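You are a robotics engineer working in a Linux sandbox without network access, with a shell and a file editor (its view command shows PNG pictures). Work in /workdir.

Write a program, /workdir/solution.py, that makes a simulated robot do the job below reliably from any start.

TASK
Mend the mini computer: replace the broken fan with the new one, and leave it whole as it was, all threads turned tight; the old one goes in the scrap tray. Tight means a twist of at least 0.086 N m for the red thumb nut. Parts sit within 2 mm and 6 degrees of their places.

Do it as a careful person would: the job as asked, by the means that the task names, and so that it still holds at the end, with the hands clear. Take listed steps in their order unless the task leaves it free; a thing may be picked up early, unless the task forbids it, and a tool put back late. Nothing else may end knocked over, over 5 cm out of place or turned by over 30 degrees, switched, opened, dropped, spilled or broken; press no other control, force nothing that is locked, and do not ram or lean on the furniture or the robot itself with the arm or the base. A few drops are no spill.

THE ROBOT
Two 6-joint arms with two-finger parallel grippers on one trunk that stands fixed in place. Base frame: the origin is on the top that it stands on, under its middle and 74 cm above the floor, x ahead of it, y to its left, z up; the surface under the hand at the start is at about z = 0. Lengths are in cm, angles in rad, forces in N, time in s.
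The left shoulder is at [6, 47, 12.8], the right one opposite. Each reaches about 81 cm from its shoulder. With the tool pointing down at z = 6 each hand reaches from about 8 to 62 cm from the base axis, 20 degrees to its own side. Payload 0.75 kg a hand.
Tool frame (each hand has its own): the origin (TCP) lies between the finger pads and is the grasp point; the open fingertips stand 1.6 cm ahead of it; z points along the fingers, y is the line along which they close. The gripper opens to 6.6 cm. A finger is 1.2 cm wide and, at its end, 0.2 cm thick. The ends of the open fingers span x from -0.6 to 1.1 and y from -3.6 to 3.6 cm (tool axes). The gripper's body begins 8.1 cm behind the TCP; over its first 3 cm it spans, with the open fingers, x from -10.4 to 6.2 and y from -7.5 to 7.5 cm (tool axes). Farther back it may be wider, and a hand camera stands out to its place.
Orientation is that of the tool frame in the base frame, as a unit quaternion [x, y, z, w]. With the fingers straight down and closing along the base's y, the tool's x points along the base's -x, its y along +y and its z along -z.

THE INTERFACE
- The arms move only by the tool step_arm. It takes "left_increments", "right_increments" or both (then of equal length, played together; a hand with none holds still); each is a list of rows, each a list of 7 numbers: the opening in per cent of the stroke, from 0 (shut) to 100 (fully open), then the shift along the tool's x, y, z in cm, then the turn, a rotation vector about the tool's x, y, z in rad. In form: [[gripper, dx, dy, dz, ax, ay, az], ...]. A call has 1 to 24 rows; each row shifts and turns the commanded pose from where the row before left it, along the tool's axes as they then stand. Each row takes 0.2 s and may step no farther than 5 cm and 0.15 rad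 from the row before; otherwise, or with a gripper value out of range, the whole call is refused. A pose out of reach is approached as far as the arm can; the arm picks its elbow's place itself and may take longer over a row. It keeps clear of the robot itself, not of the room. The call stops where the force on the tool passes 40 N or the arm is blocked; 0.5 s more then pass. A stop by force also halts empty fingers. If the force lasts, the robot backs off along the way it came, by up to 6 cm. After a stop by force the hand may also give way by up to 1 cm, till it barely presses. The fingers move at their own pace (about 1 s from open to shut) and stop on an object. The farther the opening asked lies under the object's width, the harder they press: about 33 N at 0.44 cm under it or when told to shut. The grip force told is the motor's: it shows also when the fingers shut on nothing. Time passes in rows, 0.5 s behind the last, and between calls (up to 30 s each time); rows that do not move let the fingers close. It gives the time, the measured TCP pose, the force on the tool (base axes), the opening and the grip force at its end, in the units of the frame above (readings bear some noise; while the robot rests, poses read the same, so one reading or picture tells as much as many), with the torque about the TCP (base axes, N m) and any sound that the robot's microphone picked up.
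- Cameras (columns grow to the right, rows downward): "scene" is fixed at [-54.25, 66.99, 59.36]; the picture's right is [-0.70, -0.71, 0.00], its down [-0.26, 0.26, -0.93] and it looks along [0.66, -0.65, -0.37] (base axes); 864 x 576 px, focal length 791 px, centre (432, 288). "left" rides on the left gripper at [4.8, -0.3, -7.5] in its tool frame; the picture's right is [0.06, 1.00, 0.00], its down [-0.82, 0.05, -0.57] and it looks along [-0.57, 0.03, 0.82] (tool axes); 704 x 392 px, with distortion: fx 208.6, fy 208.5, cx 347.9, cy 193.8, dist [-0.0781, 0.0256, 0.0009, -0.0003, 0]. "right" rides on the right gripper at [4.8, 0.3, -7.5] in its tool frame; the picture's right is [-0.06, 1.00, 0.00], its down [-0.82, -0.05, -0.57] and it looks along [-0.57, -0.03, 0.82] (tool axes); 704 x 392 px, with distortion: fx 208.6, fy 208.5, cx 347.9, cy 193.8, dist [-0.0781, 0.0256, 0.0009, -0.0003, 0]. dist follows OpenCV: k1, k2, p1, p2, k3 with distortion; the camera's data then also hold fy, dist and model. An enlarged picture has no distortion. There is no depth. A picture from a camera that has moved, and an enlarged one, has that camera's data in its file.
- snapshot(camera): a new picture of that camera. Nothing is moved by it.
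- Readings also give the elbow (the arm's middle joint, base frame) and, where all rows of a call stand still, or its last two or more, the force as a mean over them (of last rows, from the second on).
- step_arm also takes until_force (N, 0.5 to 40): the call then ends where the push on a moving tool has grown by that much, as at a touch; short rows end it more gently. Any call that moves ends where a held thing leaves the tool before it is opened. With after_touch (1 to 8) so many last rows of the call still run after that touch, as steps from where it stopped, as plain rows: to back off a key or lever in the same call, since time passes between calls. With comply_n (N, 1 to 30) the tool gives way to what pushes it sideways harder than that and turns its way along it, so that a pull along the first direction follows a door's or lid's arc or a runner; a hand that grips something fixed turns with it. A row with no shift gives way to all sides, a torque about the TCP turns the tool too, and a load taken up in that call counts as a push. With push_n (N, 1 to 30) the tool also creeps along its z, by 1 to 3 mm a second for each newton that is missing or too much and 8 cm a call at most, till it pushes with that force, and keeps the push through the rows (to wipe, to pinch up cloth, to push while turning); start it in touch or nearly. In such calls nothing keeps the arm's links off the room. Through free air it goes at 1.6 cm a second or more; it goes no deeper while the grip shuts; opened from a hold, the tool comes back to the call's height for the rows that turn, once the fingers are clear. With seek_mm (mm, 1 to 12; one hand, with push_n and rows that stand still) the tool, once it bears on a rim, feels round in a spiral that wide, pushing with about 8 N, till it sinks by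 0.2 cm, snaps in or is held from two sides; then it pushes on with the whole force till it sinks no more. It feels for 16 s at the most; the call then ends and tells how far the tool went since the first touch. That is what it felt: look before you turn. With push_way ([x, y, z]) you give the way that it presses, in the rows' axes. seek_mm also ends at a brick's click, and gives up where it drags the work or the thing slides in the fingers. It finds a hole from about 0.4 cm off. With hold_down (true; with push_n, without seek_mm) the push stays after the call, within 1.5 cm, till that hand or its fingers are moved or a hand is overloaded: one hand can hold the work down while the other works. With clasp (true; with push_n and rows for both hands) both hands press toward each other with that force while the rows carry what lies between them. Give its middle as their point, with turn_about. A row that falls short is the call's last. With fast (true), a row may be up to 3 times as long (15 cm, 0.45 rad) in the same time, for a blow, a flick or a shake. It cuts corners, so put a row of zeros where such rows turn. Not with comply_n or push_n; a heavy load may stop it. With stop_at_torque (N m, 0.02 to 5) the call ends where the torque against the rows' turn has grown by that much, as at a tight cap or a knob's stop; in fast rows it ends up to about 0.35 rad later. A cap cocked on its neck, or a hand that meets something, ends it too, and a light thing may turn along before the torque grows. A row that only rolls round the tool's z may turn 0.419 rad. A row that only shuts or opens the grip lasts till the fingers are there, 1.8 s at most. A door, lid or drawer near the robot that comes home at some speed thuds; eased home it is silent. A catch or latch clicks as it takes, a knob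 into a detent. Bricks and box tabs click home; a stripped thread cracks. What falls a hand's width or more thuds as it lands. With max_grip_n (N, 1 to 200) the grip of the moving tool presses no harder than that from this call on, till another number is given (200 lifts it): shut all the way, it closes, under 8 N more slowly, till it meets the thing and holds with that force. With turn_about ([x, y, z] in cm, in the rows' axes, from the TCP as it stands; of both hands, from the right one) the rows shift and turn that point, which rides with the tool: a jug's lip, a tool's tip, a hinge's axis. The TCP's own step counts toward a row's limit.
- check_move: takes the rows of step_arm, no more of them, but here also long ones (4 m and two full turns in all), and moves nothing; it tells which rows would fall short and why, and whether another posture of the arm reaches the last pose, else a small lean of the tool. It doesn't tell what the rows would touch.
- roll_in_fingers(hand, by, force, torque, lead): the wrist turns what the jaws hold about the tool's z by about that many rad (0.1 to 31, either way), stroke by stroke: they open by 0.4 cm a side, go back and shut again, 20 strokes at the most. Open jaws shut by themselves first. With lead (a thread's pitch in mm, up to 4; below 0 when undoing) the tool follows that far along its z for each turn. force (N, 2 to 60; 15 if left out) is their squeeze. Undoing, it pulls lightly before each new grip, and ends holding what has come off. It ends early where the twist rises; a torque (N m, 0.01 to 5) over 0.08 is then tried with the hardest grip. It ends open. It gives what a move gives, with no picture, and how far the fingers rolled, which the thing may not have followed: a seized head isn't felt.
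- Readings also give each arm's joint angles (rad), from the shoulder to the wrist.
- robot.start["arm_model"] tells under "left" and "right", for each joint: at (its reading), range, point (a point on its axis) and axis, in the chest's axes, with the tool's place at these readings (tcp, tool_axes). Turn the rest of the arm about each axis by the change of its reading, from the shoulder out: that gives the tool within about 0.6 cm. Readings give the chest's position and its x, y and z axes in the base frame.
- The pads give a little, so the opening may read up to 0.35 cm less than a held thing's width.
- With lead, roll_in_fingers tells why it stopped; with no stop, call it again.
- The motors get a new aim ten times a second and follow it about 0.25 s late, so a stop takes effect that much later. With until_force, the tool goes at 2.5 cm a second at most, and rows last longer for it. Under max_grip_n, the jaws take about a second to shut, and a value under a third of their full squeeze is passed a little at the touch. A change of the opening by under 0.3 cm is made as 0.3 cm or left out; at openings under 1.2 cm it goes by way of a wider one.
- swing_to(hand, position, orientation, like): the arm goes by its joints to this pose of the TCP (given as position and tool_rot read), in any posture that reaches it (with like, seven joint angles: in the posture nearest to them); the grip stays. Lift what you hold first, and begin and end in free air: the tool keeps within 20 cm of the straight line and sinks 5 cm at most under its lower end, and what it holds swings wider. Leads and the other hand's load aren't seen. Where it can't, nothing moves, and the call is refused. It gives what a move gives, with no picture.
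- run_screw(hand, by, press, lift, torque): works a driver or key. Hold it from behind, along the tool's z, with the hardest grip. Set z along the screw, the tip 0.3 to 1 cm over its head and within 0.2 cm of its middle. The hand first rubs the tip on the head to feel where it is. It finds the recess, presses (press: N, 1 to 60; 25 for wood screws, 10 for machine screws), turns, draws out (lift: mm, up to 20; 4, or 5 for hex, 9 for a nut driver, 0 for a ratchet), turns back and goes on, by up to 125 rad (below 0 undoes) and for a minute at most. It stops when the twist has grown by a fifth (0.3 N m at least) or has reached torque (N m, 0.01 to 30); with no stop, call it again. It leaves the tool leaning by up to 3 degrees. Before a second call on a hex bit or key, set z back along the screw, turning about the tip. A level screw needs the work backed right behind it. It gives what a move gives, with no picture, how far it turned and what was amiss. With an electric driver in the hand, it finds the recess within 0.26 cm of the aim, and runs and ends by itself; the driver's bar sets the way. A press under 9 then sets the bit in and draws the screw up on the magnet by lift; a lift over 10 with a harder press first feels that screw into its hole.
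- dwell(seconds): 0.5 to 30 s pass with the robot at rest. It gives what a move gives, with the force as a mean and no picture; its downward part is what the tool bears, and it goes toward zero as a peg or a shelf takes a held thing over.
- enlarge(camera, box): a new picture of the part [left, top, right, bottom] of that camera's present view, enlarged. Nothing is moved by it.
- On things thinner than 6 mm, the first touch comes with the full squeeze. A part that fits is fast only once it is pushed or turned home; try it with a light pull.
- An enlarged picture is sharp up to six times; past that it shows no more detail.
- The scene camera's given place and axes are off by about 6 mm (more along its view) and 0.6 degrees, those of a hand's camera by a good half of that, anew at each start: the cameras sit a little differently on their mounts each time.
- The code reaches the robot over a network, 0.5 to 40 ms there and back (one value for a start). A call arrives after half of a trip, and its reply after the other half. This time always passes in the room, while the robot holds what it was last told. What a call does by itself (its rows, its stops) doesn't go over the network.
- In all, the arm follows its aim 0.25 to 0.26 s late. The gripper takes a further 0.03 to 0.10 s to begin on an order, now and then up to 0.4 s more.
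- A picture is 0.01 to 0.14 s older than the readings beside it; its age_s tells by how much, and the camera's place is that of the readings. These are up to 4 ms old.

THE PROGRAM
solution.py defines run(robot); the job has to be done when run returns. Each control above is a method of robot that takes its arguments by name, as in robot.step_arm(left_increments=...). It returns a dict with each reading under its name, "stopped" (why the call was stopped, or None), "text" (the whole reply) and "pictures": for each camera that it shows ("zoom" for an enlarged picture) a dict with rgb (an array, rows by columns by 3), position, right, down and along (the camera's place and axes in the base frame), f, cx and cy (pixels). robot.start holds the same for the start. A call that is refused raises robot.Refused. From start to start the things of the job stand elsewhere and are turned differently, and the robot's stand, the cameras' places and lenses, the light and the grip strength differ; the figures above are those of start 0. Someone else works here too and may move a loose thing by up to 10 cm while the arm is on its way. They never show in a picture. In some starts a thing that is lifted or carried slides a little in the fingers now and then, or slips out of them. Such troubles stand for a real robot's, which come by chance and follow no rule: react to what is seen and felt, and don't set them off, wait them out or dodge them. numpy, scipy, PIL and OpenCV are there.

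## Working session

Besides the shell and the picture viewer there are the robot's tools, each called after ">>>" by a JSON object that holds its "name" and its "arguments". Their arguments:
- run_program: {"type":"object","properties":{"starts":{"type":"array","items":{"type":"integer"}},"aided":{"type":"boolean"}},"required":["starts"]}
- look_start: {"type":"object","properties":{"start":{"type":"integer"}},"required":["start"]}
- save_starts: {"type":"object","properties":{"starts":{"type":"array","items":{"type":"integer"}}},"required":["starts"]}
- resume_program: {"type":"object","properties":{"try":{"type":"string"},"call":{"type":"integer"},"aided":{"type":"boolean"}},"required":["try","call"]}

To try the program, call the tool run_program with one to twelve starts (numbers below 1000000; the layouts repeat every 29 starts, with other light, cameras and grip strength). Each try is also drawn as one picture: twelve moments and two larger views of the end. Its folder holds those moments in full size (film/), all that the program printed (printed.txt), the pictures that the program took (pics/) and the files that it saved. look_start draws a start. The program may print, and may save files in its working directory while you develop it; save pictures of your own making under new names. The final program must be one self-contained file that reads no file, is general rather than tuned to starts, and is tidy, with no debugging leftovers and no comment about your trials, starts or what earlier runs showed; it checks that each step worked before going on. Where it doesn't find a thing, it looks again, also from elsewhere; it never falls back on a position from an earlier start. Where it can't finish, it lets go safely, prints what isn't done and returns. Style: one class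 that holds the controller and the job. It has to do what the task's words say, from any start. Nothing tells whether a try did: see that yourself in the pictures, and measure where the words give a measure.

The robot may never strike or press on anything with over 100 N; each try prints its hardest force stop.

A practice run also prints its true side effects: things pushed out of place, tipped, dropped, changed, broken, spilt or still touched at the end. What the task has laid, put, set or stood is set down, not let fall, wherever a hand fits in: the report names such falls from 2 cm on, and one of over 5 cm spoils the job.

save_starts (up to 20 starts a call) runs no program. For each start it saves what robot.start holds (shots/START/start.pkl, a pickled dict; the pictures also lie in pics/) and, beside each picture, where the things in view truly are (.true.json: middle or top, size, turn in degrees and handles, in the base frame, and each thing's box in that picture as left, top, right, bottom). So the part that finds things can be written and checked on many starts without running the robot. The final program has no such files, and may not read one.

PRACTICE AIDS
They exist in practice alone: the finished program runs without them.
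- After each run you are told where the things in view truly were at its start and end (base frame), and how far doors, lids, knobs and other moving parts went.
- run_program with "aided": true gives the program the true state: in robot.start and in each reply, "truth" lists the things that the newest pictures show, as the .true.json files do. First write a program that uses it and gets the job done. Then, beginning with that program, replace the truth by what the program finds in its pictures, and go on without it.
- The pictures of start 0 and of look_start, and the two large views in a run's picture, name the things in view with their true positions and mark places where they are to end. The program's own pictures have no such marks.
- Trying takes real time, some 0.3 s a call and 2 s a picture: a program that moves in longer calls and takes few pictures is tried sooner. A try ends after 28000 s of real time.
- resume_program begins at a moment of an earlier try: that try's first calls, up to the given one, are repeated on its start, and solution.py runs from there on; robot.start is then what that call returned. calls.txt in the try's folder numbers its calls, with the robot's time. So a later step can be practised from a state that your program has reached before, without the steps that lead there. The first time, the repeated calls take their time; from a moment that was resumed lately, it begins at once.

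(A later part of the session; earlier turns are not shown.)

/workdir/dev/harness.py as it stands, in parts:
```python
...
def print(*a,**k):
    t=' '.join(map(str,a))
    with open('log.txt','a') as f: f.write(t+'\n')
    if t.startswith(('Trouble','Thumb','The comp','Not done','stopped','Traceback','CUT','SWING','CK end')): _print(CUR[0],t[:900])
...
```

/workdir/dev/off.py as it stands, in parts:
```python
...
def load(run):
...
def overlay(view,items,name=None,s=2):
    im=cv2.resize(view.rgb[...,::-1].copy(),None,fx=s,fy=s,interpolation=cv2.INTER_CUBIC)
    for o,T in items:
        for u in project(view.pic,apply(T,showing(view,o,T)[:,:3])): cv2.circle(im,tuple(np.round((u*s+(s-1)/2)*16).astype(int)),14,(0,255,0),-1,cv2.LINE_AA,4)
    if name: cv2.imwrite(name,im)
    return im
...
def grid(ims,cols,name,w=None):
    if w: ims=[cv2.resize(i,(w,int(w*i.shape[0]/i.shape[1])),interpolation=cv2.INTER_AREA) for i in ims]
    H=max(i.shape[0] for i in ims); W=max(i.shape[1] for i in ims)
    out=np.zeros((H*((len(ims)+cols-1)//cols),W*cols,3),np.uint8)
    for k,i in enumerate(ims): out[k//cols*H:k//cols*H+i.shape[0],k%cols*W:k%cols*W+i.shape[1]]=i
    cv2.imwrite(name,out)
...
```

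>>> {"name": "run_program", "arguments": {"starts": [0,3,4,5,6,8,12,14,19,21,23,28]}}

```text
start 0: the program ran to its end; ended at 1685 s after 739 calls; force stops 0; side effects: none; picture: runs/032_start0/film.png
truly, at the start (base frame, cm): mini computer middle [19.9, 2.5, 4.4], turned -38.0 degrees; new fan middle [36.7, -12.6, 0.8], turned 45.0 degrees; dust filter middle [19.9, 2.5, 7.0], turned -38.0 degrees; finger guard middle [19.9, 2.5, 7.5], turned -38.0 degrees; red thumb nut middle [17.0, 2.1, 8.3], turned -38.0 degrees; red thumb nut middle [22.7, 2.8, 8.3], turned -38.0 degrees; broken fan middle [19.9, 2.5, 5.9], turned -38.0 degrees; scrap tray top [31.2, -25.9, 0.4], turned -108.0 degrees; leaflet middle [54.7, -2.5, 13.3], turned -82.0 degrees; scrap tray middle [31.2, -25.9, 1.4], turned -108.0 degrees
truly, at the end (base frame, cm): mini computer middle [19.6, 2.2, 4.4], turned -37.0 degrees; new fan middle [19.6, 2.2, 6.0], turned 143.0 degrees; dust filter middle [19.6, 2.2, 7.0], turned -37.0 degrees; finger guard middle [19.7, 2.2, 7.5], turned -37.0 degrees; red thumb nut middle [16.8, 1.8, 8.3], turned -135.0 degrees; red thumb nut middle [19.3, 20.8, 0.6], turned -42.0 degrees; broken fan middle [31.6, -25.7, 1.2], turned -108.0 degrees; scrap tray top [31.2, -25.9, 0.4], turned -108.0 degrees; scrap tray middle [31.2, -25.9, 1.4], turned -108.0 degrees; leaflet middle [54.7, -2.5, 13.3], turned -82.0 degrees
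7 Trouble: the new fan has cocked
8 Trouble: the dust filter has cocked
10 CUT stopped in row 16 (left hand): the held thing left the tool; the commanded pose is now the measured one []
10 Trouble: the left arm stopped: stopped in row 16 (left hand): the held thing left the tool; the commanded pose is now the measured one
10 CUT stopped in row 9 (left hand): the held thing left the tool; the commanded pose is now the measured one []
10 Trouble: the left arm stopped: stopped in row 9 (left hand): the held thing left the tool; the commanded pose is now the measured one
10 CUT stopped in row 6 (left hand): the held thing left the tool; the commanded pose is now the measured one []
10 Trouble: the left arm stopped: stopped in row 6 (left hand): the held thing left the tool; the commanded pose is now the measured one
10 stopped
10 CK end call 739 t 1684.9 real 1760

start 3: the program ran to its end; ended at 1410 s after 611 calls; force stops 0; side effects: none; picture: runs/032_start3/film.png
truly, at the start (base frame, cm): mini computer middle [20.2, 8.7, 4.4], turned -21.0 degrees; new fan middle [15.9, -4.9, 0.8], turned 10.0 degrees; dust filter middle [20.2, 8.7, 7.0], turned -21.0 degrees; finger guard middle [20.2, 8.7, 7.5], turned -21.0 degrees; red thumb nut middle [17.6, 7.6, 8.3], turned -21.0 degrees; red thumb nut middle [22.8, 9.8, 8.3], turned -21.0 degrees; broken fan middle [20.2, 8.7, 5.9], turned -21.0 degrees; scrap tray top [37.8, -17.6, 0.4], turned -7.0 degrees; leaflet middle [49.6, 15.5, 13.3], turned -84.0 degrees; scrap tray middle [37.8, -17.6, 1.4], turned -7.0 degrees
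truly, at the end (base frame, cm): mini computer middle [20.1, 8.9, 4.4], turned -22.0 degrees; new fan middle [20.1, 8.9, 6.0], turned 68.0 degrees; dust filter middle [20.1, 8.9, 7.1], turned -21.0 degrees; finger guard middle [9.4, 24.0, 0.3], turned -90.0 degrees; red thumb nut middle [5.3, 15.1, 0.6], turned -43.0 degrees; red thumb nut middle [19.6, 25.3, 0.6], turned -19.0 degrees; broken fan middle [38.0, -17.5, 1.2], turned 173.0 degrees; scrap tray top [37.8, -17.6, 0.4], turned -7.0 degrees; leaflet middle [49.6, 15.5, 13.3], turned -84.0 degrees; scrap tray middle [37.8, -17.6, 1.4], turned -7.0 degrees
4 Trouble: the dust filter has cocked
4 Trouble: the dust filter has cocked
8 Trouble: the dust filter has cocked
8 Trouble: the dust filter is not home
8 Trouble: the dust filter is not home
8 stopped
8 CK end call 611 t 1410.3 real 1445

start 4: the program ran to its end; ended at 358 s after 250 calls; force stops 0; side effects: none; picture: runs/032_start4/film.png
truly, at the start (base frame, cm): mini computer middle [33.2, 4.8, 4.4], turned -96.0 degrees; new fan middle [10.4, -16.8, 0.8], turned -59.0 degrees; dust filter middle [33.2, 4.8, 7.0], turned -96.0 degrees; finger guard middle [33.2, 4.8, 7.5], turned -96.0 degrees; red thumb nut middle [31.5, 7.0, 8.3], turned -96.0 degrees; red thumb nut middle [35.0, 2.6, 8.3], turned -96.0 degrees; broken fan middle [33.2, 4.8, 5.9], turned -96.0 degrees; scrap tray top [16.4, -0.9, 0.4], turned 23.0 degrees; leaflet middle [54.2, 10.1, 13.3], turned -84.0 degrees; scrap tray middle [16.4, -0.9, 1.4], turned 23.0 degrees
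truly, at the end (base frame, cm): mini computer middle [33.2, 4.8, 4.4], turned -96.0 degrees; new fan middle [10.4, -16.8, 0.8], turned -59.0 degrees; dust filter middle [33.2, 4.8, 7.0], turned -96.0 degrees; finger guard middle [33.2, 4.8, 7.5], turned -96.0 degrees; red thumb nut middle [18.3, 18.1, 0.8], turned -146.0 degrees; red thumb nut middle [35.0, 2.6, 8.3], turned -96.0 degrees; broken fan middle [33.2, 4.8, 6.0], turned -96.0 degrees; scrap tray top [16.4, -0.9, 0.4], turned 23.0 degrees; leaflet middle [54.2, 10.1, 13.3], turned -84.0 degrees; scrap tray middle [16.4, -0.9, 1.4], turned 23.0 degrees
0 Trouble: the right fingers are not to be seen
0 Trouble: the right fingers are not to be seen
1 CUT stopped in row 10 (left hand): the held thing left the tool; the commanded pose is now the measured one []
1 Trouble: the left arm stopped: stopped in row 10 (left hand): the held thing left the tool; the commanded pose is now the measured one
1 Trouble: the thumb nut is not to be seen
1 Trouble: the thumb nut is not to be seen
1 stopped
1 CK end call 250 t 357.5 real 363

start 5: the program ran to its end; ended at 2136 s after 777 calls; force stops 0; side effects: none; picture: runs/032_start5/film.png
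truly, at the start (base frame, cm): mini computer middle [17.4, -2.6, 4.4], turned -122.0 degrees; new fan middle [19.2, -26.2, 0.8], turned -8.0 degrees; dust filter middle [17.4, -2.6, 7.0], turned -122.0 degrees; finger guard middle [17.4, -2.6, 7.5], turned -122.0 degrees; red thumb nut middle [16.8, 0.2, 8.3], turned -122.0 degrees; red thumb nut middle [18.1, -5.3, 8.3], turned -122.0 degrees; broken fan middle [17.4, -2.6, 5.9], turned -122.0 degrees; scrap tray top [36.2, -15.3, 0.4], turned 13.0 degrees; scrap tray middle [36.2, -15.3, 1.4], turned 13.0 degrees; leaflet middle [57.3, -17.6, 13.3], turned -87.0 degrees
truly, at the end (base frame, cm): mini computer middle [17.0, -3.2, 4.4], turned -119.0 degrees; new fan middle [17.0, -3.2, 6.0], turned -119.0 degrees; dust filter middle [17.0, -3.2, 7.0], turned -121.0 degrees; finger guard middle [17.0, -3.3, 7.6], turned -119.0 degrees; red thumb nut middle [16.2, -0.5, 8.4], turned 46.0 degrees; red thumb nut middle [0.1, -19.9, 0.6], turned -111.0 degrees; broken fan middle [36.7, -15.0, 1.2], turned -167.0 degrees; scrap tray top [36.2, -15.3, 0.4], turned 13.0 degrees; scrap tray middle [36.2, -15.3, 1.4], turned 13.0 degrees; leaflet middle [57.3, -17.6, 13.3], turned -87.0 degrees
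6 Trouble: the broken fan is not in the tray
8 Trouble: the dust filter has cocked
10 Trouble: the right hand does not get to its place
10 Trouble: the right hand does not get to its place
10 Trouble: the right hand does not get to its place
10 stopped
10 CK end call 777 t 2136.2 real 2090

start 6: the program ran to its end; ended at 2004 s after 693 calls; force stops 0; side effects: mc filter is still touched; picture: runs/032_start6/film.png
truly, at the start (base frame, cm): mini computer middle [34.5, -0.6, 4.4], turned -98.0 degrees; new fan middle [14.4, -1.6, 0.8], turned 46.0 degrees; dust filter middle [34.5, -0.6, 7.0], turned -98.0 degrees; finger guard middle [34.5, -0.6, 7.5], turned -98.0 degrees; red thumb nut middle [32.8, 1.6, 8.3], turned -98.0 degrees; red thumb nut middle [36.3, -2.9, 8.3], turned -98.0 degrees; broken fan middle [34.5, -0.6, 5.9], turned -98.0 degrees; scrap tray top [34.8, -19.6, 0.4], turned -54.0 degrees; scrap tray middle [34.8, -19.6, 1.4], turned -54.0 degrees; leaflet middle [58.3, 7.4, 13.3], turned -81.0 degrees
truly, at the end (base frame, cm): mini computer middle [33.2, -1.9, 4.4], turned -91.0 degrees; new fan middle [33.2, -1.9, 6.0], turned -1.0 degrees; dust filter middle [32.7, -2.7, 9.1], turned -91.0 degrees; finger guard middle [8.8, -14.9, 0.3], turned 0.0 degrees; red thumb nut middle [18.3, -13.4, 0.6], turned -105.0 degrees; red thumb nut middle [18.4, -23.4, 0.6], turned -132.0 degrees; broken fan middle [35.7, -19.1, 1.2], turned -54.0 degrees; scrap tray top [34.8, -19.6, 0.4], turned -54.0 degrees; scrap tray middle [34.8, -19.6, 1.4], turned -54.0 degrees; leaflet middle [58.3, 7.4, 13.3], turned -81.0 degrees
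8 Trouble: the dust filter is not where it was
8 Trouble: the fingers missed the dust filter
8 Trouble: the right hand does not get to its place
8 Trouble: the fingers missed the dust filter
8 Trouble: the right hand does not get to its place
8 stopped
8 CK end call 693 t 2003.6 real 1808

start 8: the program ran to its end; ended at 2501 s after 1031 calls; force stops 0; side effects: none; picture: runs/032_start8/film.png
truly, at the start (base frame, cm): mini computer middle [33.1, 1.9, 4.4], turned -135.0 degrees; new fan middle [29.2, -13.9, 0.8], turned 174.0 degrees; dust filter middle [33.1, 1.9, 7.0], turned -135.0 degrees; finger guard middle [33.1, 1.9, 7.5], turned -135.0 degrees; red thumb nut middle [33.1, 4.8, 8.3], turned -135.0 degrees; red thumb nut middle [33.0, -0.9, 8.3], turned -135.0 degrees; broken fan middle [33.1, 1.9, 5.9], turned -135.0 degrees; scrap tray top [22.4, -26.0, 0.4], turned -97.0 degrees; scrap tray middle [22.4, -26.0, 1.4], turned -97.0 degrees; leaflet middle [58.4, -3.7, 13.3], turned -95.0 degrees
truly, at the end (base frame, cm): mini computer middle [32.6, 2.1, 4.4], turned -139.0 degrees; new fan middle [32.6, 2.1, 5.9], turned -139.0 degrees; dust filter middle [32.6, 2.1, 7.0], turned -139.0 degrees; finger guard middle [32.6, 2.1, 7.5], turned -139.0 degrees; red thumb nut middle [32.7, 4.9, 8.3], turned -173.0 degrees; red thumb nut middle [32.4, -0.7, 8.3], turned -156.0 degrees; broken fan middle [22.5, -25.6, 1.2], turned 83.0 degrees; scrap tray top [22.4, -26.0, 0.4], turned -97.0 degrees; scrap tray middle [22.4, -26.0, 1.4], turned -97.0 degrees
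5 Trouble: the broken fan does not come off
10 Thumb nut tightened to about 0.18 N m.
11 Thumb nut tightened to about 0.17 N m.
12 The computer is mended.
12 CK end call 1031 t 2500.6 real 2668

start 12: the program ran to its end; ended at 1943 s after 746 calls; force stops 0; side effects: mc filter is still touched; picture: runs/032_start12/film.png
truly, at the start (base frame, cm): mini computer middle [20.4, 10.5, 4.4], turned -138.0 degrees; new fan middle [29.3, -13.4, 0.8], turned -34.0 degrees; dust filter middle [20.4, 10.5, 7.0], turned -138.0 degrees; finger guard middle [20.4, 10.5, 7.5], turned -138.0 degrees; red thumb nut middle [20.5, 13.3, 8.3], turned -138.0 degrees; red thumb nut middle [20.2, 7.7, 8.3], turned -138.0 degrees; broken fan middle [20.4, 10.5, 5.9], turned -138.0 degrees; scrap tray top [15.4, -16.9, 0.4], turned -91.0 degrees; leaflet middle [47.8, -7.6, 13.3], turned -97.0 degrees; scrap tray middle [15.4, -16.9, 1.4], turned -91.0 degrees
truly, at the end (base frame, cm): mini computer middle [20.2, 10.6, 4.4], turned -138.0 degrees; new fan middle [20.2, 10.6, 6.0], turned 42.0 degrees; dust filter middle [20.1, 10.7, 8.0], turned -139.0 degrees; finger guard middle [0.3, 17.5, 0.3], turned 178.0 degrees; red thumb nut middle [9.8, 20.9, 0.6], turned -163.0 degrees; red thumb nut middle [18.6, 28.1, 0.6], turned -134.0 degrees; broken fan middle [15.5, -16.5, 1.2], turned 179.0 degrees; scrap tray top [15.4, -16.9, 0.4], turned -91.0 degrees; scrap tray middle [15.4, -16.9, 1.4], turned -91.0 degrees; leaflet middle [47.8, -7.6, 13.3], turned -97.0 degrees
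4 Trouble: the dust filter does not come off
7 Trouble: the new fan is not where it was
7 Trouble: the new fan does not go onto the studs
7 Trouble: the new fan has cocked
8 Trouble: the dust filter has cocked
8 stopped
8 CK end call 746 t 1942.5 real 1890

start 14: the program ran to its end; ended at 1881 s after 870 calls; force stops 0; side effects: none; picture: runs/032_start14/film.png
truly, at the start (base frame, cm): mini computer middle [16.6, 7.1, 4.4], turned -137.0 degrees; new fan middle [37.5, 0.1, 0.8], turned 103.0 degrees; dust filter middle [16.6, 7.1, 7.0], turned -137.0 degrees; finger guard middle [16.6, 7.1, 7.5], turned -137.0 degrees; red thumb nut middle [16.7, 9.9, 8.3], turned -137.0 degrees; red thumb nut middle [16.5, 4.3, 8.3], turned -137.0 degrees; broken fan middle [16.6, 7.1, 5.9], turned -137.0 degrees; scrap tray top [24.9, -16.2, 0.4], turned 144.0 degrees; scrap tray middle [24.9, -16.2, 1.4], turned 144.0 degrees; leaflet middle [56.4, 5.4, 13.3], turned -103.0 degrees
truly, at the end (base frame, cm): mini computer middle [16.8, 7.1, 4.4], turned -138.0 degrees; new fan middle [16.8, 7.1, 5.9], turned 132.0 degrees; dust filter middle [16.8, 7.1, 7.0], turned -139.0 degrees; finger guard middle [16.8, 7.2, 7.5], turned -139.0 degrees; red thumb nut middle [17.0, 9.9, 8.3], turned -172.0 degrees; red thumb nut middle [16.6, 4.3, 8.3], turned -141.0 degrees; broken fan middle [25.6, -15.2, 1.2], turned -127.0 degrees; scrap tray top [24.9, -16.2, 0.4], turned 144.0 degrees; scrap tray middle [24.9, -16.2, 1.4], turned 144.0 degrees
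7 Trouble: the new fan has cocked
8 Trouble: the dust filter has cocked
10 Thumb nut tightened to about 0.18 N m.
11 Thumb nut tightened to about 0.19 N m.
12 The computer is mended.
12 CK end call 870 t 1880.5 real 2068

start 19: the program ran to its end; ended at 537 s after 235 calls; force stops 0; side effects: none; picture: runs/032_start19/film.png
truly, at the start (base frame, cm): mini computer middle [27.0, 1.7, 4.4], turned -106.0 degrees; new fan middle [6.0, -8.6, 0.8], turned -65.0 degrees; dust filter middle [27.0, 1.7, 7.0], turned -106.0 degrees; finger guard middle [27.0, 1.7, 7.5], turned -106.0 degrees; red thumb nut middle [25.6, 4.2, 8.3], turned -106.0 degrees; red thumb nut middle [28.4, -0.8, 8.3], turned -106.0 degrees; broken fan middle [27.0, 1.7, 5.9], turned -106.0 degrees; scrap tray top [25.6, -28.2, 0.4], turned -94.0 degrees; leaflet middle [51.1, 5.7, 13.3], turned -77.0 degrees; scrap tray middle [25.6, -28.2, 1.4], turned -94.0 degrees
truly, at the end (base frame, cm): mini computer middle [27.0, 1.8, 4.4], turned -106.0 degrees; new fan middle [6.0, -8.6, 0.8], turned -65.0 degrees; dust filter middle [27.0, 1.8, 7.0], turned -106.0 degrees; finger guard middle [9.1, 18.9, 0.3], turned -90.0 degrees; red thumb nut middle [14.0, 10.5, 0.6], turned -136.0 degrees; red thumb nut middle [19.0, 19.0, 0.6], turned -105.0 degrees; broken fan middle [27.0, 1.8, 6.0], turned -106.0 degrees; scrap tray top [25.6, -28.2, 0.4], turned -94.0 degrees; scrap tray middle [25.6, -28.2, 1.4], turned -94.0 degrees; leaflet middle [51.1, 5.7, 13.3], turned -77.0 degrees
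0 Trouble: the right fingers are not to be seen
0 Trouble: the right fingers are not to be seen
0 Trouble: the right fingers are not to be seen
0 Trouble: the right fingers are not to be seen
3 CUT stopped in row 8 (left hand): the held thing left the tool; the commanded pose is now the measured one []
3 Trouble: the left arm stopped: stopped in row 8 (left hand): the held thing left the tool; the commanded pose is now the measured one
3 stopped
3 CK end call 235 t 537.4 real 546

start 21: the program ran to its end; ended at 2159 s after 827 calls; force stops 0; side effects: mc nut is still touched; picture: runs/032_start21/film.png
truly, at the start (base frame, cm): mini computer middle [20.6, 8.9, 4.4], turned -69.0 degrees; new fan middle [36.0, 6.7, 0.8], turned 86.0 degrees; dust filter middle [20.6, 8.9, 7.0], turned -69.0 degrees; finger guard middle [20.6, 8.9, 7.5], turned -69.0 degrees; red thumb nut middle [18.0, 10.0, 8.3], turned -69.0 degrees; red thumb nut middle [23.2, 7.7, 8.3], turned -69.0 degrees; broken fan middle [20.6, 8.9, 5.9], turned -69.0 degrees; scrap tray top [28.6, -12.4, 0.4], turned 155.0 degrees; scrap tray middle [28.6, -12.4, 1.4], turned 155.0 degrees; leaflet middle [58.7, 16.2, 13.3], turned -85.0 degrees
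truly, at the end (base frame, cm): mini computer middle [20.8, 8.8, 4.4], turned -70.0 degrees; new fan middle [20.8, 8.8, 6.0], turned -70.0 degrees; dust filter middle [20.8, 8.8, 7.0], turned -71.0 degrees; finger guard middle [20.7, 8.8, 7.6], turned -71.0 degrees; red thumb nut middle [18.3, 9.6, 9.3], turned -52.0 degrees; red thumb nut middle [3.5, 15.4, 0.6], turned -102.0 degrees; broken fan middle [29.2, -11.5, 1.2], turned -115.0 degrees; scrap tray top [28.6, -12.4, 0.4], turned 155.0 degrees; scrap tray middle [28.6, -12.4, 1.4], turned 155.0 degrees; leaflet middle [58.7, 16.2, 13.3], turned -85.0 degrees
5 Trouble: the broken fan does not come off
5 Trouble: the broken fan has cocked
6 Trouble: the broken fan did not get down to its spot
7 Trouble: the new fan has cocked
10 Trouble: the thumb nut does not go onto the studs
10 stopped
10 CK end call 827 t 2158.6 real 2193

start 23: the program ran to its end; ended at 1070 s after 464 calls; force stops 1, the hardest at 49 N; side effects: mc base is still touched; mc fan old is still touched; picture: runs/032_start23/film.png
truly, at the start (base frame, cm): mini computer middle [14.3, 12.0, 4.4], turned -177.0 degrees; new fan middle [-3.5, -14.4, 0.8], turned -10.0 degrees; dust filter middle [14.3, 12.0, 7.0], turned -177.0 degrees; finger guard middle [14.3, 12.0, 7.5], turned -177.0 degrees; red thumb nut middle [16.2, 14.1, 8.3], turned -177.0 degrees; red thumb nut middle [12.4, 9.9, 8.3], turned -177.0 degrees; broken fan middle [14.3, 12.0, 5.9], turned -177.0 degrees; scrap tray top [20.4, -18.3, 0.4], turned -78.0 degrees; leaflet middle [46.2, -12.6, 13.3], turned -83.0 degrees; scrap tray middle [20.4, -18.3, 1.4], turned -78.0 degrees
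truly, at the end (base frame, cm): mini computer middle [13.5, 13.8, 4.4], turned -173.0 degrees; new fan middle [-3.5, -14.4, 0.8], turned -10.0 degrees; dust filter middle [24.6, 32.9, 0.3], turned 149.0 degrees; finger guard middle [8.6, 24.2, 0.3], turned 90.0 degrees; red thumb nut middle [17.9, 27.3, 0.6], turned -165.0 degrees; broken fan middle [13.5, 13.8, 7.7], turned -174.0 degrees; scrap tray top [20.4, -18.3, 0.4], turned -78.0 degrees; scrap tray middle [20.4, -18.3, 1.4], turned -78.0 degrees; leaflet middle [46.2, -12.6, 13.3], turned -83.0 degrees
1 CUT stopped in row 7 (left hand): the held thing left the tool; the commanded pose is now the measured one []
1 Trouble: the left arm stopped: stopped in row 7 (left hand): the held thing left the tool; the commanded pose is now the measured one
4 Trouble: the dust filter does not come off
4 CUT stopped in row 3 (right hand): the force on the tool passed its limit at 49 N (the readings are from after the stop) (hand on the other arm); the commanded pose is now the measured one []
4 Trouble: the right arm stopped: stopped in row 3 (right hand): the force on the tool passed its limit at 49 N (the readings are from after the stop) (hand on the other arm); the commanded pose is now the measured one
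5 Trouble: the broken fan has cocked
5 Trouble: the broken fan has cocked
5 stopped
5 CK end call 464 t 1069.7 real 1226

start 28: the program ran to its end; ended at 1860 s after 906 calls; force stops 0; side effects: none; picture: runs/032_start28/film.png
truly, at the start (base frame, cm): mini computer middle [18.2, -2.6, 4.4], turned -56.0 degrees; new fan middle [25.9, -19.6, 0.8], turned 141.0 degrees; dust filter middle [18.2, -2.6, 7.0], turned -56.0 degrees; finger guard middle [18.2, -2.6, 7.5], turned -56.0 degrees; red thumb nut middle [15.4, -2.1, 8.3], turned -56.0 degrees; red thumb nut middle [20.9, -3.2, 8.3], turned -56.0 degrees; broken fan middle [18.2, -2.6, 5.9], turned -56.0 degrees; scrap tray top [28.0, -33.4, 0.4], turned -69.0 degrees; scrap tray middle [28.0, -33.4, 1.4], turned -69.0 degrees; leaflet middle [50.1, -8.0, 13.3], turned -87.0 degrees
truly, at the end (base frame, cm): mini computer middle [18.2, -2.7, 4.4], turned -56.0 degrees; new fan middle [18.2, -2.7, 5.9], turned 124.0 degrees; dust filter middle [18.2, -2.6, 7.0], turned -56.0 degrees; finger guard middle [18.2, -2.7, 7.5], turned -56.0 degrees; red thumb nut middle [15.4, -2.1, 8.3], turned -71.0 degrees; red thumb nut middle [20.9, -3.2, 8.3], turned -79.0 degrees; broken fan middle [28.3, -33.1, 1.2], turned 20.0 degrees; scrap tray top [28.0, -33.4, 0.4], turned -69.0 degrees; scrap tray middle [28.0, -33.4, 1.4], turned -69.0 degrees; leaflet middle [50.1, -8.0, 13.3], turned -87.0 degrees
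5 Trouble: the broken fan does not come off
5 Trouble: the broken fan does not come off
7 Trouble: the new fan has cocked
8 Trouble: the dust filter has cocked
10 Thumb nut tightened to about 0.20 N m.
11 Thumb nut tightened to about 0.21 N m.
12 The computer is mended.
12 CK end call 906 t 1860.0 real 2004
```

```bash
cd /workdir; for s in 0 4 19 23; do echo "#### $s"; grep -n -B7 -A1 "^CUT" runs/032_start$s/log.txt | cut -c1-200 | head -60; done
```

```text
#### 0
511-  shut 1.48 12.9 [-0.9  0.1 19.2]
512- pc 277 0.92 [19.889  2.787  7.783] [-37.736   0.733]
513-  nut 0.223 0.89
514-  shut 1.48 15.7 [-0.7 -0.3 19.6]
515- pc 278 0.94 [19.882  2.784  7.786] [-37.655   0.816]
516-  nut 0.167 0.88
517-  shut 1.48 12.0 [-0.3 -0.6 19.8]
518:CUT stopped in row 16 (left hand): the held thing left the tool; the commanded pose is now the measured one []
519-Trouble: the left arm stopped: stopped in row 16 (left hand): the held thing left the tool; the commanded pose is now the measured one
--
522-  tracking 0.5422885572139303
523- pc 279 0.97 [19.6   3.19  7.8 ] [-40.379   0.337]
524-  settle 2 [ 0.4 -0.7  0.8  0.1  0.2  0.1]
525- pc 280 0.94 [19.638  3.151  7.78 ] [-40.006   0.83 ]
526-  nut 0.177 0.85
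527-  settle 2 [-0.1  0.8  0.7 -0.3 -0.1 -0.1]
528-  shut 1.51 12.1 [ 0.2 -0.9 19.1]
529:CUT stopped in row 9 (left hand): the held thing left the tool; the commanded pose is now the measured one []
530-Trouble: the left arm stopped: stopped in row 9 (left hand): the held thing left the tool; the commanded pose is now the measured one
--
533-  tracking 0.31143552311435524
534- pc 281 0.96 [19.664  2.65   7.793] [-38.307   0.417]
535-  settle 1 [-0.4  0.1 -0.5 -0.2 -0.  -0.4]
536- pc 282 0.95 [19.687  2.575  7.777] [-38.111   0.763]
537-  nut 0.186 0.89
538-  settle 7 [-0.2 -0.2  1.   0.1  0.2  0.1]
539-  shut 1.48 15.8 [ 0.2  0.2 18.8]
540:CUT stopped in row 6 (left hand): the held thing left the tool; the commanded pose is now the measured one []
541-Trouble: the left arm stopped: stopped in row 6 (left hand): the held thing left the tool; the commanded pose is now the measured one
#### 4
72-  settle 4 [ 0.9 -0.2  0.3  0.   0.2  0. ]
73-  shut 1.5 13.1 [-0.9  0.2 19.5]
74- pc 32 0.94 [33.553  4.721  7.815] [-96.217   0.503]
75-  nut 0.367 0.84
76-  shut 1.5 12.1 [-0.2 -0.2 19.6]
77-  pull 1.14 -1.58
78- load 33 0.97 [-0.4 -0.7  0.3  0.3 -0.6 -0. ]
79:CUT stopped in row 10 (left hand): the held thing left the tool; the commanded pose is now the measured one []
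80-Trouble: the left arm stopped: stopped in row 10 (left hand): the held thing left the tool; the commanded pose is now the measured one
#### 19
146-  slide 4.3 lift -1.2 studs [8.43 8.62] [ 0.1  0.3 85.2  1.4 -1.3  0.1] miss [-0.   0.2 -0.8 -0.2 -0.2 -0.1] pivot [-0.  -0.  -0.   0.1  0.1  0.1] case [ 0.2  0.  -0.3  0.   0.   0. ]
147- pc 61 1.0 [27.232  1.824  7.803] [-105.936    0.211]
148- load 62 0.84 [ 0.  -0.   0.   0.1  0.   0.1]
149-  slide 4.6 lift -1.8 studs [8.8  8.94] [-0.8 -0.8 88.7  1.  -0.9  0.1] miss [ 0.8 -0.7  0.3  0.2  0.2  0.1] pivot [-0.  -0.1 -0.   0.2  0.1  0.1] case [ 0.2  0.1 -0.2  0.   0.  -0. ]
150- pc 63 1.0 [27.255  1.834  7.805] [-105.843    0.229]
151- load 64 0.81 [ 0.  -0.  -0.   0.1 -0.1  0. ]
152-  slide 3.9 lift -2.7 studs [9.27 9.44] [ 0.1 -0.5 93.5  1.2 -1.3  0.1] miss [ 0.1 -0.3 -0.7  0.  -0.  -0.2] pivot [-0.  -0.1 -0.   0.2  0.   0.2] case [ 0.   0.2 -0.2 -0.   0.   0.1]
153:CUT stopped in row 8 (left hand): the held thing left the tool; the commanded pose is now the measured one []
154-Trouble: the left arm stopped: stopped in row 8 (left hand): the held thing left the tool; the commanded pose is now the measured one
#### 23
62-  pull 0.14 -11.62
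63- pc 30 0.95 [13.607 12.482  7.835] [-175.702    0.205]
64-  nut 0.402 0.93
65-  settle 1 [ 0.2  0.8  0.1 -0.1 -0.  -0. ]
66-  shut 1.48 12.5 [-0.2 -0.8 19.7]
67-  pull 1.14 -1.27
68- load 31 1.0 [ 0.   0.   0.4  0.9 -0.2 -0. ]
69:CUT stopped in row 7 (left hand): the held thing left the tool; the commanded pose is now the measured one []
70-Trouble: the left arm stopped: stopped in row 7 (left hand): the held thing left the tool; the commanded pose is now the measured one
--
213- pc 103 1.0 [13.32  13.143  7.815] [-173.772    0.188]
214- load 104 0.94 [ 0.  -0.   0.   0.   0.1  0. ]
215-  slide 11.8 lift -8.0 studs [7.87 8.  ] [ 0.1 -0.5 79.4  0.5 -1.3 -0. ] miss [-0.   0.4  4.2 -0.6  0.2  0. ] pivot [-0.   0.  -0.  -0.  -0.1  0. ] case [-0.1 -0.3 -0.1 -0.   0.2  0.2]
216-  settle 5 [ 1.5  0.7  0.2 -0.1  0.1  0.1]
217-  press [ 0.71 -0.26  0.31] [-1.7, -20.7, 8.4] 9.28
218-  press [ 0.97 -0.25  0.29] [-1.4, -23.9, 14.0] 13.44
219-  press [ 1.2  -0.27  0.27] [-0.7, -26.0, 19.2] 18.74
220:CUT stopped in row 3 (right hand): the force on the tool passed its limit at 49 N (the readings are from after the stop) (hand on the other arm); the commanded pose is now the measured one []
221-Trouble: the right arm stopped: stopped in row 3 (right hand): the force on the tool passed its limit at 49 N (the readings are from after the stop) (hand on the other arm); the commanded pose is 
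```

```bash
cd /workdir; sed -n 478,520p runs/032_start0/log.txt | cut -c1-200; echo; sed -n 78,110p runs/032_start4/log.txt | cut -c1-200; echo; sed -n 69,80p runs/032_start23/log.txt | cut -c1-200; ls runs/032_start4 runs/032_start4/film
```

```text
 loose 262 0.97 [-4.9  1.1  0.7  0.1 -0.1 -0. ]
 loose 263 0.99 [ 0.5 -0.4  0.  -0.  -0.3  0. ]
  settle 2 [-0.7  0.   0.7  0.  -0.1 -0.1]
 loose 264 0.96 [ 0.1  0.2  0.   0.  -0.2  0. ]
  settle 1 [-0.9  0.4 -0.7 -0.2 -0.1  0.1]
  shut 1.51 11.8 [ 1.  -0.5 20.5]
 load 265 0.9 [-0.1 -0.1  0.1 -0.6 -0.1 -0. ]
 pc 266 0.91 [19.923  2.856  7.809] [-37.748   0.263]
  settle 2 [ 0.4 -0.9  2.   0.2  0.3 -0.1]
 pc 267 0.97 [19.883  2.843  7.811] [-37.792   0.348]
 load 268 0.98 [-0.1  0.1 -0.1  0.1  0.7 -0. ]
  settle 6 [-0.5 -0.  -0.5  0.1 -0.2 -0. ]
 pc 269 0.95 [19.858  2.869  7.809] [-37.941   0.385]
 load 270 0.98 [ 0.2 -0.1 -0.5  0.3 -0.1 -0. ]
  dipped [[-0.5, 0.1, -5.7]] -0.8
 pc 271 0.97 [19.886  2.861  7.813] [-37.935   0.194]
  settle 1 [-0.7  0.9 -2.3 -0.1 -0.6 -0.1]
 pc 272 0.98 [19.901  2.801  7.786] [-37.768   0.637]
  nut 0.5 0.89
  settle 8 [-0.7  0.6  1.2  0.1 -0.2  0. ]
  shut 1.51 16.2 [ 0.7 -0.6 18.6]
 pc 273 0.96 [19.888  2.812  7.8  ] [-37.862   0.608]
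  nut 0.444 0.88
  shut 1.48 15.7 [-0.  -0.2 19.3]
 pc 274 0.96 [19.9    2.8    7.817] [-37.776   0.581]
  nut 0.379 0.9
  shut 1.48 12.4 [ 0.5 -0.6 20. ]
 pc 275 0.94 [19.898  2.767  7.777] [-37.642   0.699]
  nut 0.362 0.88
  shut 1.51 12.7 [ 0.3 -0.  20.4]
 pc 276 0.93 [19.899  2.759  7.799] [-37.805   0.767]
  nut 0.299 0.88
  settle 3 [ 0.8 -0.1  0.6  0.1  0.1 -0. ]
  shut 1.48 12.9 [-0.9  0.1 19.2]
 pc 277 0.92 [19.889  2.787  7.783] [-37.736   0.733]
  nut 0.223 0.89
  shut 1.48 15.7 [-0.7 -0.3 19.6]
 pc 278 0.94 [19.882  2.784  7.786] [-37.655   0.816]
  nut 0.167 0.88
  shut 1.48 12.0 [-0.3 -0.6 19.8]
CUT stopped in row 16 (left hand): the held thing left the tool; the commanded pose is now the measured one []
Trouble: the left arm stopped: stopped in row 16 (left hand): the held thing left the tool; the commanded pose is now the measured one
FAIL at call 702 play:539 < glide:543 < roll:613 < screw_on:1253 < attempt:1371

 load 33 0.97 [-0.4 -0.7  0.3  0.3 -0.6 -0. ]
CUT stopped in row 10 (left hand): the held thing left the tool; the commanded pose is now the measured one []
Trouble: the left arm stopped: stopped in row 10 (left hand): the held thing left the tool; the commanded pose is now the measured one
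FAIL at call 121 play:539 < move:569 < cross:662 < travel:648 < set_down:1004 < take_off:1301 < attempt:1371
CK f3 call 121 t 243.9 real 220
  scan left 35 thumb nut [56.61 23.1   0.  ] 0.0
  scan left 36 thumb nut [53.75 28.93  0.  ] 0.43
  scan left 37 thumb nut [18.44 18.04  0.  ] 0.0
  scan left 39 thumb nut [18.55 18.26  0.  ] 0.42
  scan left 40 thumb nut [53.53 26.62  0.  ] 0.52
  scan left 41 thumb nut [41.98 -7.7   0.  ] 0.0
  scan left 42 thumb nut [38.46 -2.42  3.97] 0.0
  scan left 43 thumb nut [37.14 -0.33  3.97] 0.57
  scan left 45 thumb nut [56.83 25.41  0.  ] 0.37
  scan left 46 thumb nut [54.52 24.64  0.  ] 0.47
  scan left 47 thumb nut [51.22 24.31  0.  ] 0.0
  scan scene 49 thumb nut [41.54 23.21  0.  ] 0.46
  scan scene 50 thumb nut [18.77 16.5   0.  ] 0.0
  scan scene 51 thumb nut [40.55 19.8   0.  ] 0.0
  scan scene 52 thumb nut [37.58 10.01  3.97] 0.0
  scan left 54 thumb nut [18.44 17.93  0.  ] 0.45
  scan left 55 thumb nut [39.23 -1.1   0.  ] 0.55
  scan left 56 thumb nut [52.65 22.99  0.  ] 0.47
  scan left 57 thumb nut [37.03  0.88  3.97] 0.45
  scan right 59 thumb nut [56.39 -1.32  0.  ] 0.51
  scan right 60 thumb nut [18.11 17.71  0.  ] 0.0
  scan right 61 thumb nut [38.13  7.81  0.  ] 0.0
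  scan right 62 thumb nut [36.04  5.06  3.97] 0.5
  scan left 64 thumb nut [18.22 17.93  0.  ] 0.44
  scan left 65 thumb nut [54.96 22.99  0.  ] 0.57
  scan left 66 thumb nut [  7.88 -16.17   0.  ] 0.42
  scan right 68 thumb nut [52.21  0.55  0.  ] 0.41
  scan right 69 thumb nut [17.45 18.26  0.  ] 0.48

CUT stopped in row 7 (left hand): the held thing left the tool; the commanded pose is now the measured one []
Trouble: the left arm stopped: stopped in row 7 (left hand): the held thing left the tool; the commanded pose is now the measured one
FAIL at call 110 play:539 < move:569 < cross:662 < travel:648 < set_down:1004 < take_off:1301 < attempt:1371
CK f1 call 110 t 236.5 real 221
  scan left 33 thumb nut [17.23 27.61  0.  ] 0.97
===== 2 undo the second nut
CK 2 call 116 t 243.2 real 226
 pc 34 0.92 [13.649 12.508  7.831] [-175.68    0.05]
  settle 1 [-1.2  1.   1.5 -0.3  0.2 -0. ]
 pc 35 0.95 [13.664 12.454  7.838] [-175.544    0.309]
  nut 0.028 0.88
  settle 1 [-0.2 -0.   0.2  0.1 -0.2  0.1]
runs/032_start4:
calls.txt
ck.pkl
film
film.png
log.txt
pics
printed.txt
solution.py
views.pkl

runs/032_start4/film:
00_0s.png
01_18s.png
02_45s.png
03_66s.png
04_90s.png
05_105s.png
06_129s.png
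07_170s.png
08_216s.png
09_261s.png
10_306s.png
11_358s.png
```

```bash
cd /workdir; for s in 4 19; do grep -n "^mount" runs/032_start$s/log.txt; done; grep -h "^mount" runs/032_start*/log.txt | awk '{print $2,$NF}' | tr '\n' ' '; cat dev/off.py | head -30
```

```text
4:mount right [ 4.89  0.3  -6.96] [ 0.05 -0.19  0.58] 0.5666666666666667
8:mount right [ 4.89  0.29 -6.97] [ 0.07 -0.23  0.6 ] 0.5666666666666667
12:mount right [ 4.85  0.35 -6.86] [ 0.06 -0.1   0.42] 0.6083333333333333
32:mount left [ 4.76 -0.53 -7.16] [ 0.12 -0.07  0.11] 1.0
4:mount right [ 5.2   0.02 -7.3 ] [ 0.    0.06 -0.19] 0.45
8:mount right [ 5.2   0.02 -7.3 ] [-0.    0.05 -0.18] 0.4666666666666667
12:mount right [ 5.2   0.03 -7.28] [ 0.    0.1  -0.29] 0.4666666666666667
16:mount right [ 5.2  -0.01 -7.33] [-0.01 -0.05  0.03] 0.4583333333333333
20:mount right [ 5.44 -0.12 -7.74] [-0.    0.27 -0.63] 0.6666666666666666
38:mount left [ 4.4  -0.33 -6.74] [ 0.08 -0.15 -0.09] 0.9416666666666667
right 1.0 left 1.0 right 1.0 left 0.9416666666666667 right 1.0 left 1.0 right 0.45 right 0.4666666666666667 right 0.4666666666666667 right 0.4583333333333333 right 0.6666666666666666 left 0.9416666666666667 right 1.0 left 0.9666666666666667 right 1.0 left 0.9833333333333333 left 0.9833333333333333 right 0.9833333333333333 right 1.0 left 0.9333333333333333 right 0.5666666666666667 right 0.5666666666666667 right 0.6083333333333333 left 1.0 left 1.0 right 0.9916666666666667 left 0.9416666666666667 right 0.9916666666666667 right 1.0 left 0.9166666666666666 # offline helpers
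import pickle,sys,os
exec(open('/workdir/dev/geo.py').read()); exec(open('/workdir/dev/things.py').read())
np.set_printoptions(precision=3,suppress=True,linewidth=200)
def load(run):
    out={}
    for v in pickle.load(open(f'/workdir/runs/{run}/views.pkl','rb')):
        pic=dict(v['pic'],rgb=cv2.imdecode(v['png'],1))
        w=view_of(pic,v['camera']); w.free=cv2.imdecode(v['free'],0)
        for k in v:
            if k not in('pic','png','free','camera'): setattr(w,k,v[k])
        out[v['tag']]=w
    return out
def overlay(view,items,name=None,s=2):
    im=cv2.resize(view.rgb[...,::-1].copy(),None,fx=s,fy=s,interpolation=cv2.INTER_CUBIC)
    for o,T in items:
        for u in project(view.pic,apply(T,showing(view,o,T)[:,:3])): cv2.circle(im,tuple(np.round((u*s+(s-1)/2)*16).astype(int)),14,(0,255,0),-1,cv2.LINE_AA,4)
    if name: cv2.imwrite(name,im)
    return im
def rect(view,T,z,half,cell,c=(0,0)):
    g=np.arange(-half,half+cell/2,cell); x,y=np.meshgrid(g+c[0],-g+c[1])
    u=project(view.pic,apply(T,np.stack([x,y,0*x+z],-1))).astype(np.float32)
    return cv2.remap(view.rgb[...,::-1].copy(),u[...,0],u[...,1],cv2.INTER_CUBIC)
def grid(ims,cols,name,w=None):
    if w: ims=[cv2.resize(i,(w,int(w*i.shape[0]/i.shape[1])),interpolation=cv2.INTER_AREA) for i in ims]
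    H=max(i.shape[0] for i in ims); W=max(i.shape[1] for i in ims)
    out=np.zeros((H*((len(ims)+cols-1)//cols),W*cols,3),np.uint8)
    for k,i in enumerate(ims): out[k//cols*H:k//cols*H+i.shape[0],k%cols*W:k%cols*W+i.shape[1]]=i
    cv2.imwrite(name,out)
def shape_fit(model,theta,views,Ts,reaches=(4,3,2,2),sig=None,hide=None,fixT=False):
```

```bash
cd /workdir; python3 - <<'E'
exec(open('/workdir/dev/off.py').read())
ims=[]
for run,ks in (('032_start4',None),('032_start19',None)):
    V=load(run); ms=[k for k in V if V[k].kind=='mount']; print(ms)
    for k in (ms[0],ms[-2]): ims.append(overlay(V[k],V[k].items))
V=load('032_start4')
for k in ('37','39'): ims.append(overlay(V[k],getattr(V[k],'items',[])))
grid(ims,2,'m1.png',900)
E
```

```text
['2', '3', '4', '12']
['2', '3', '4', '5', '6', '14']
```

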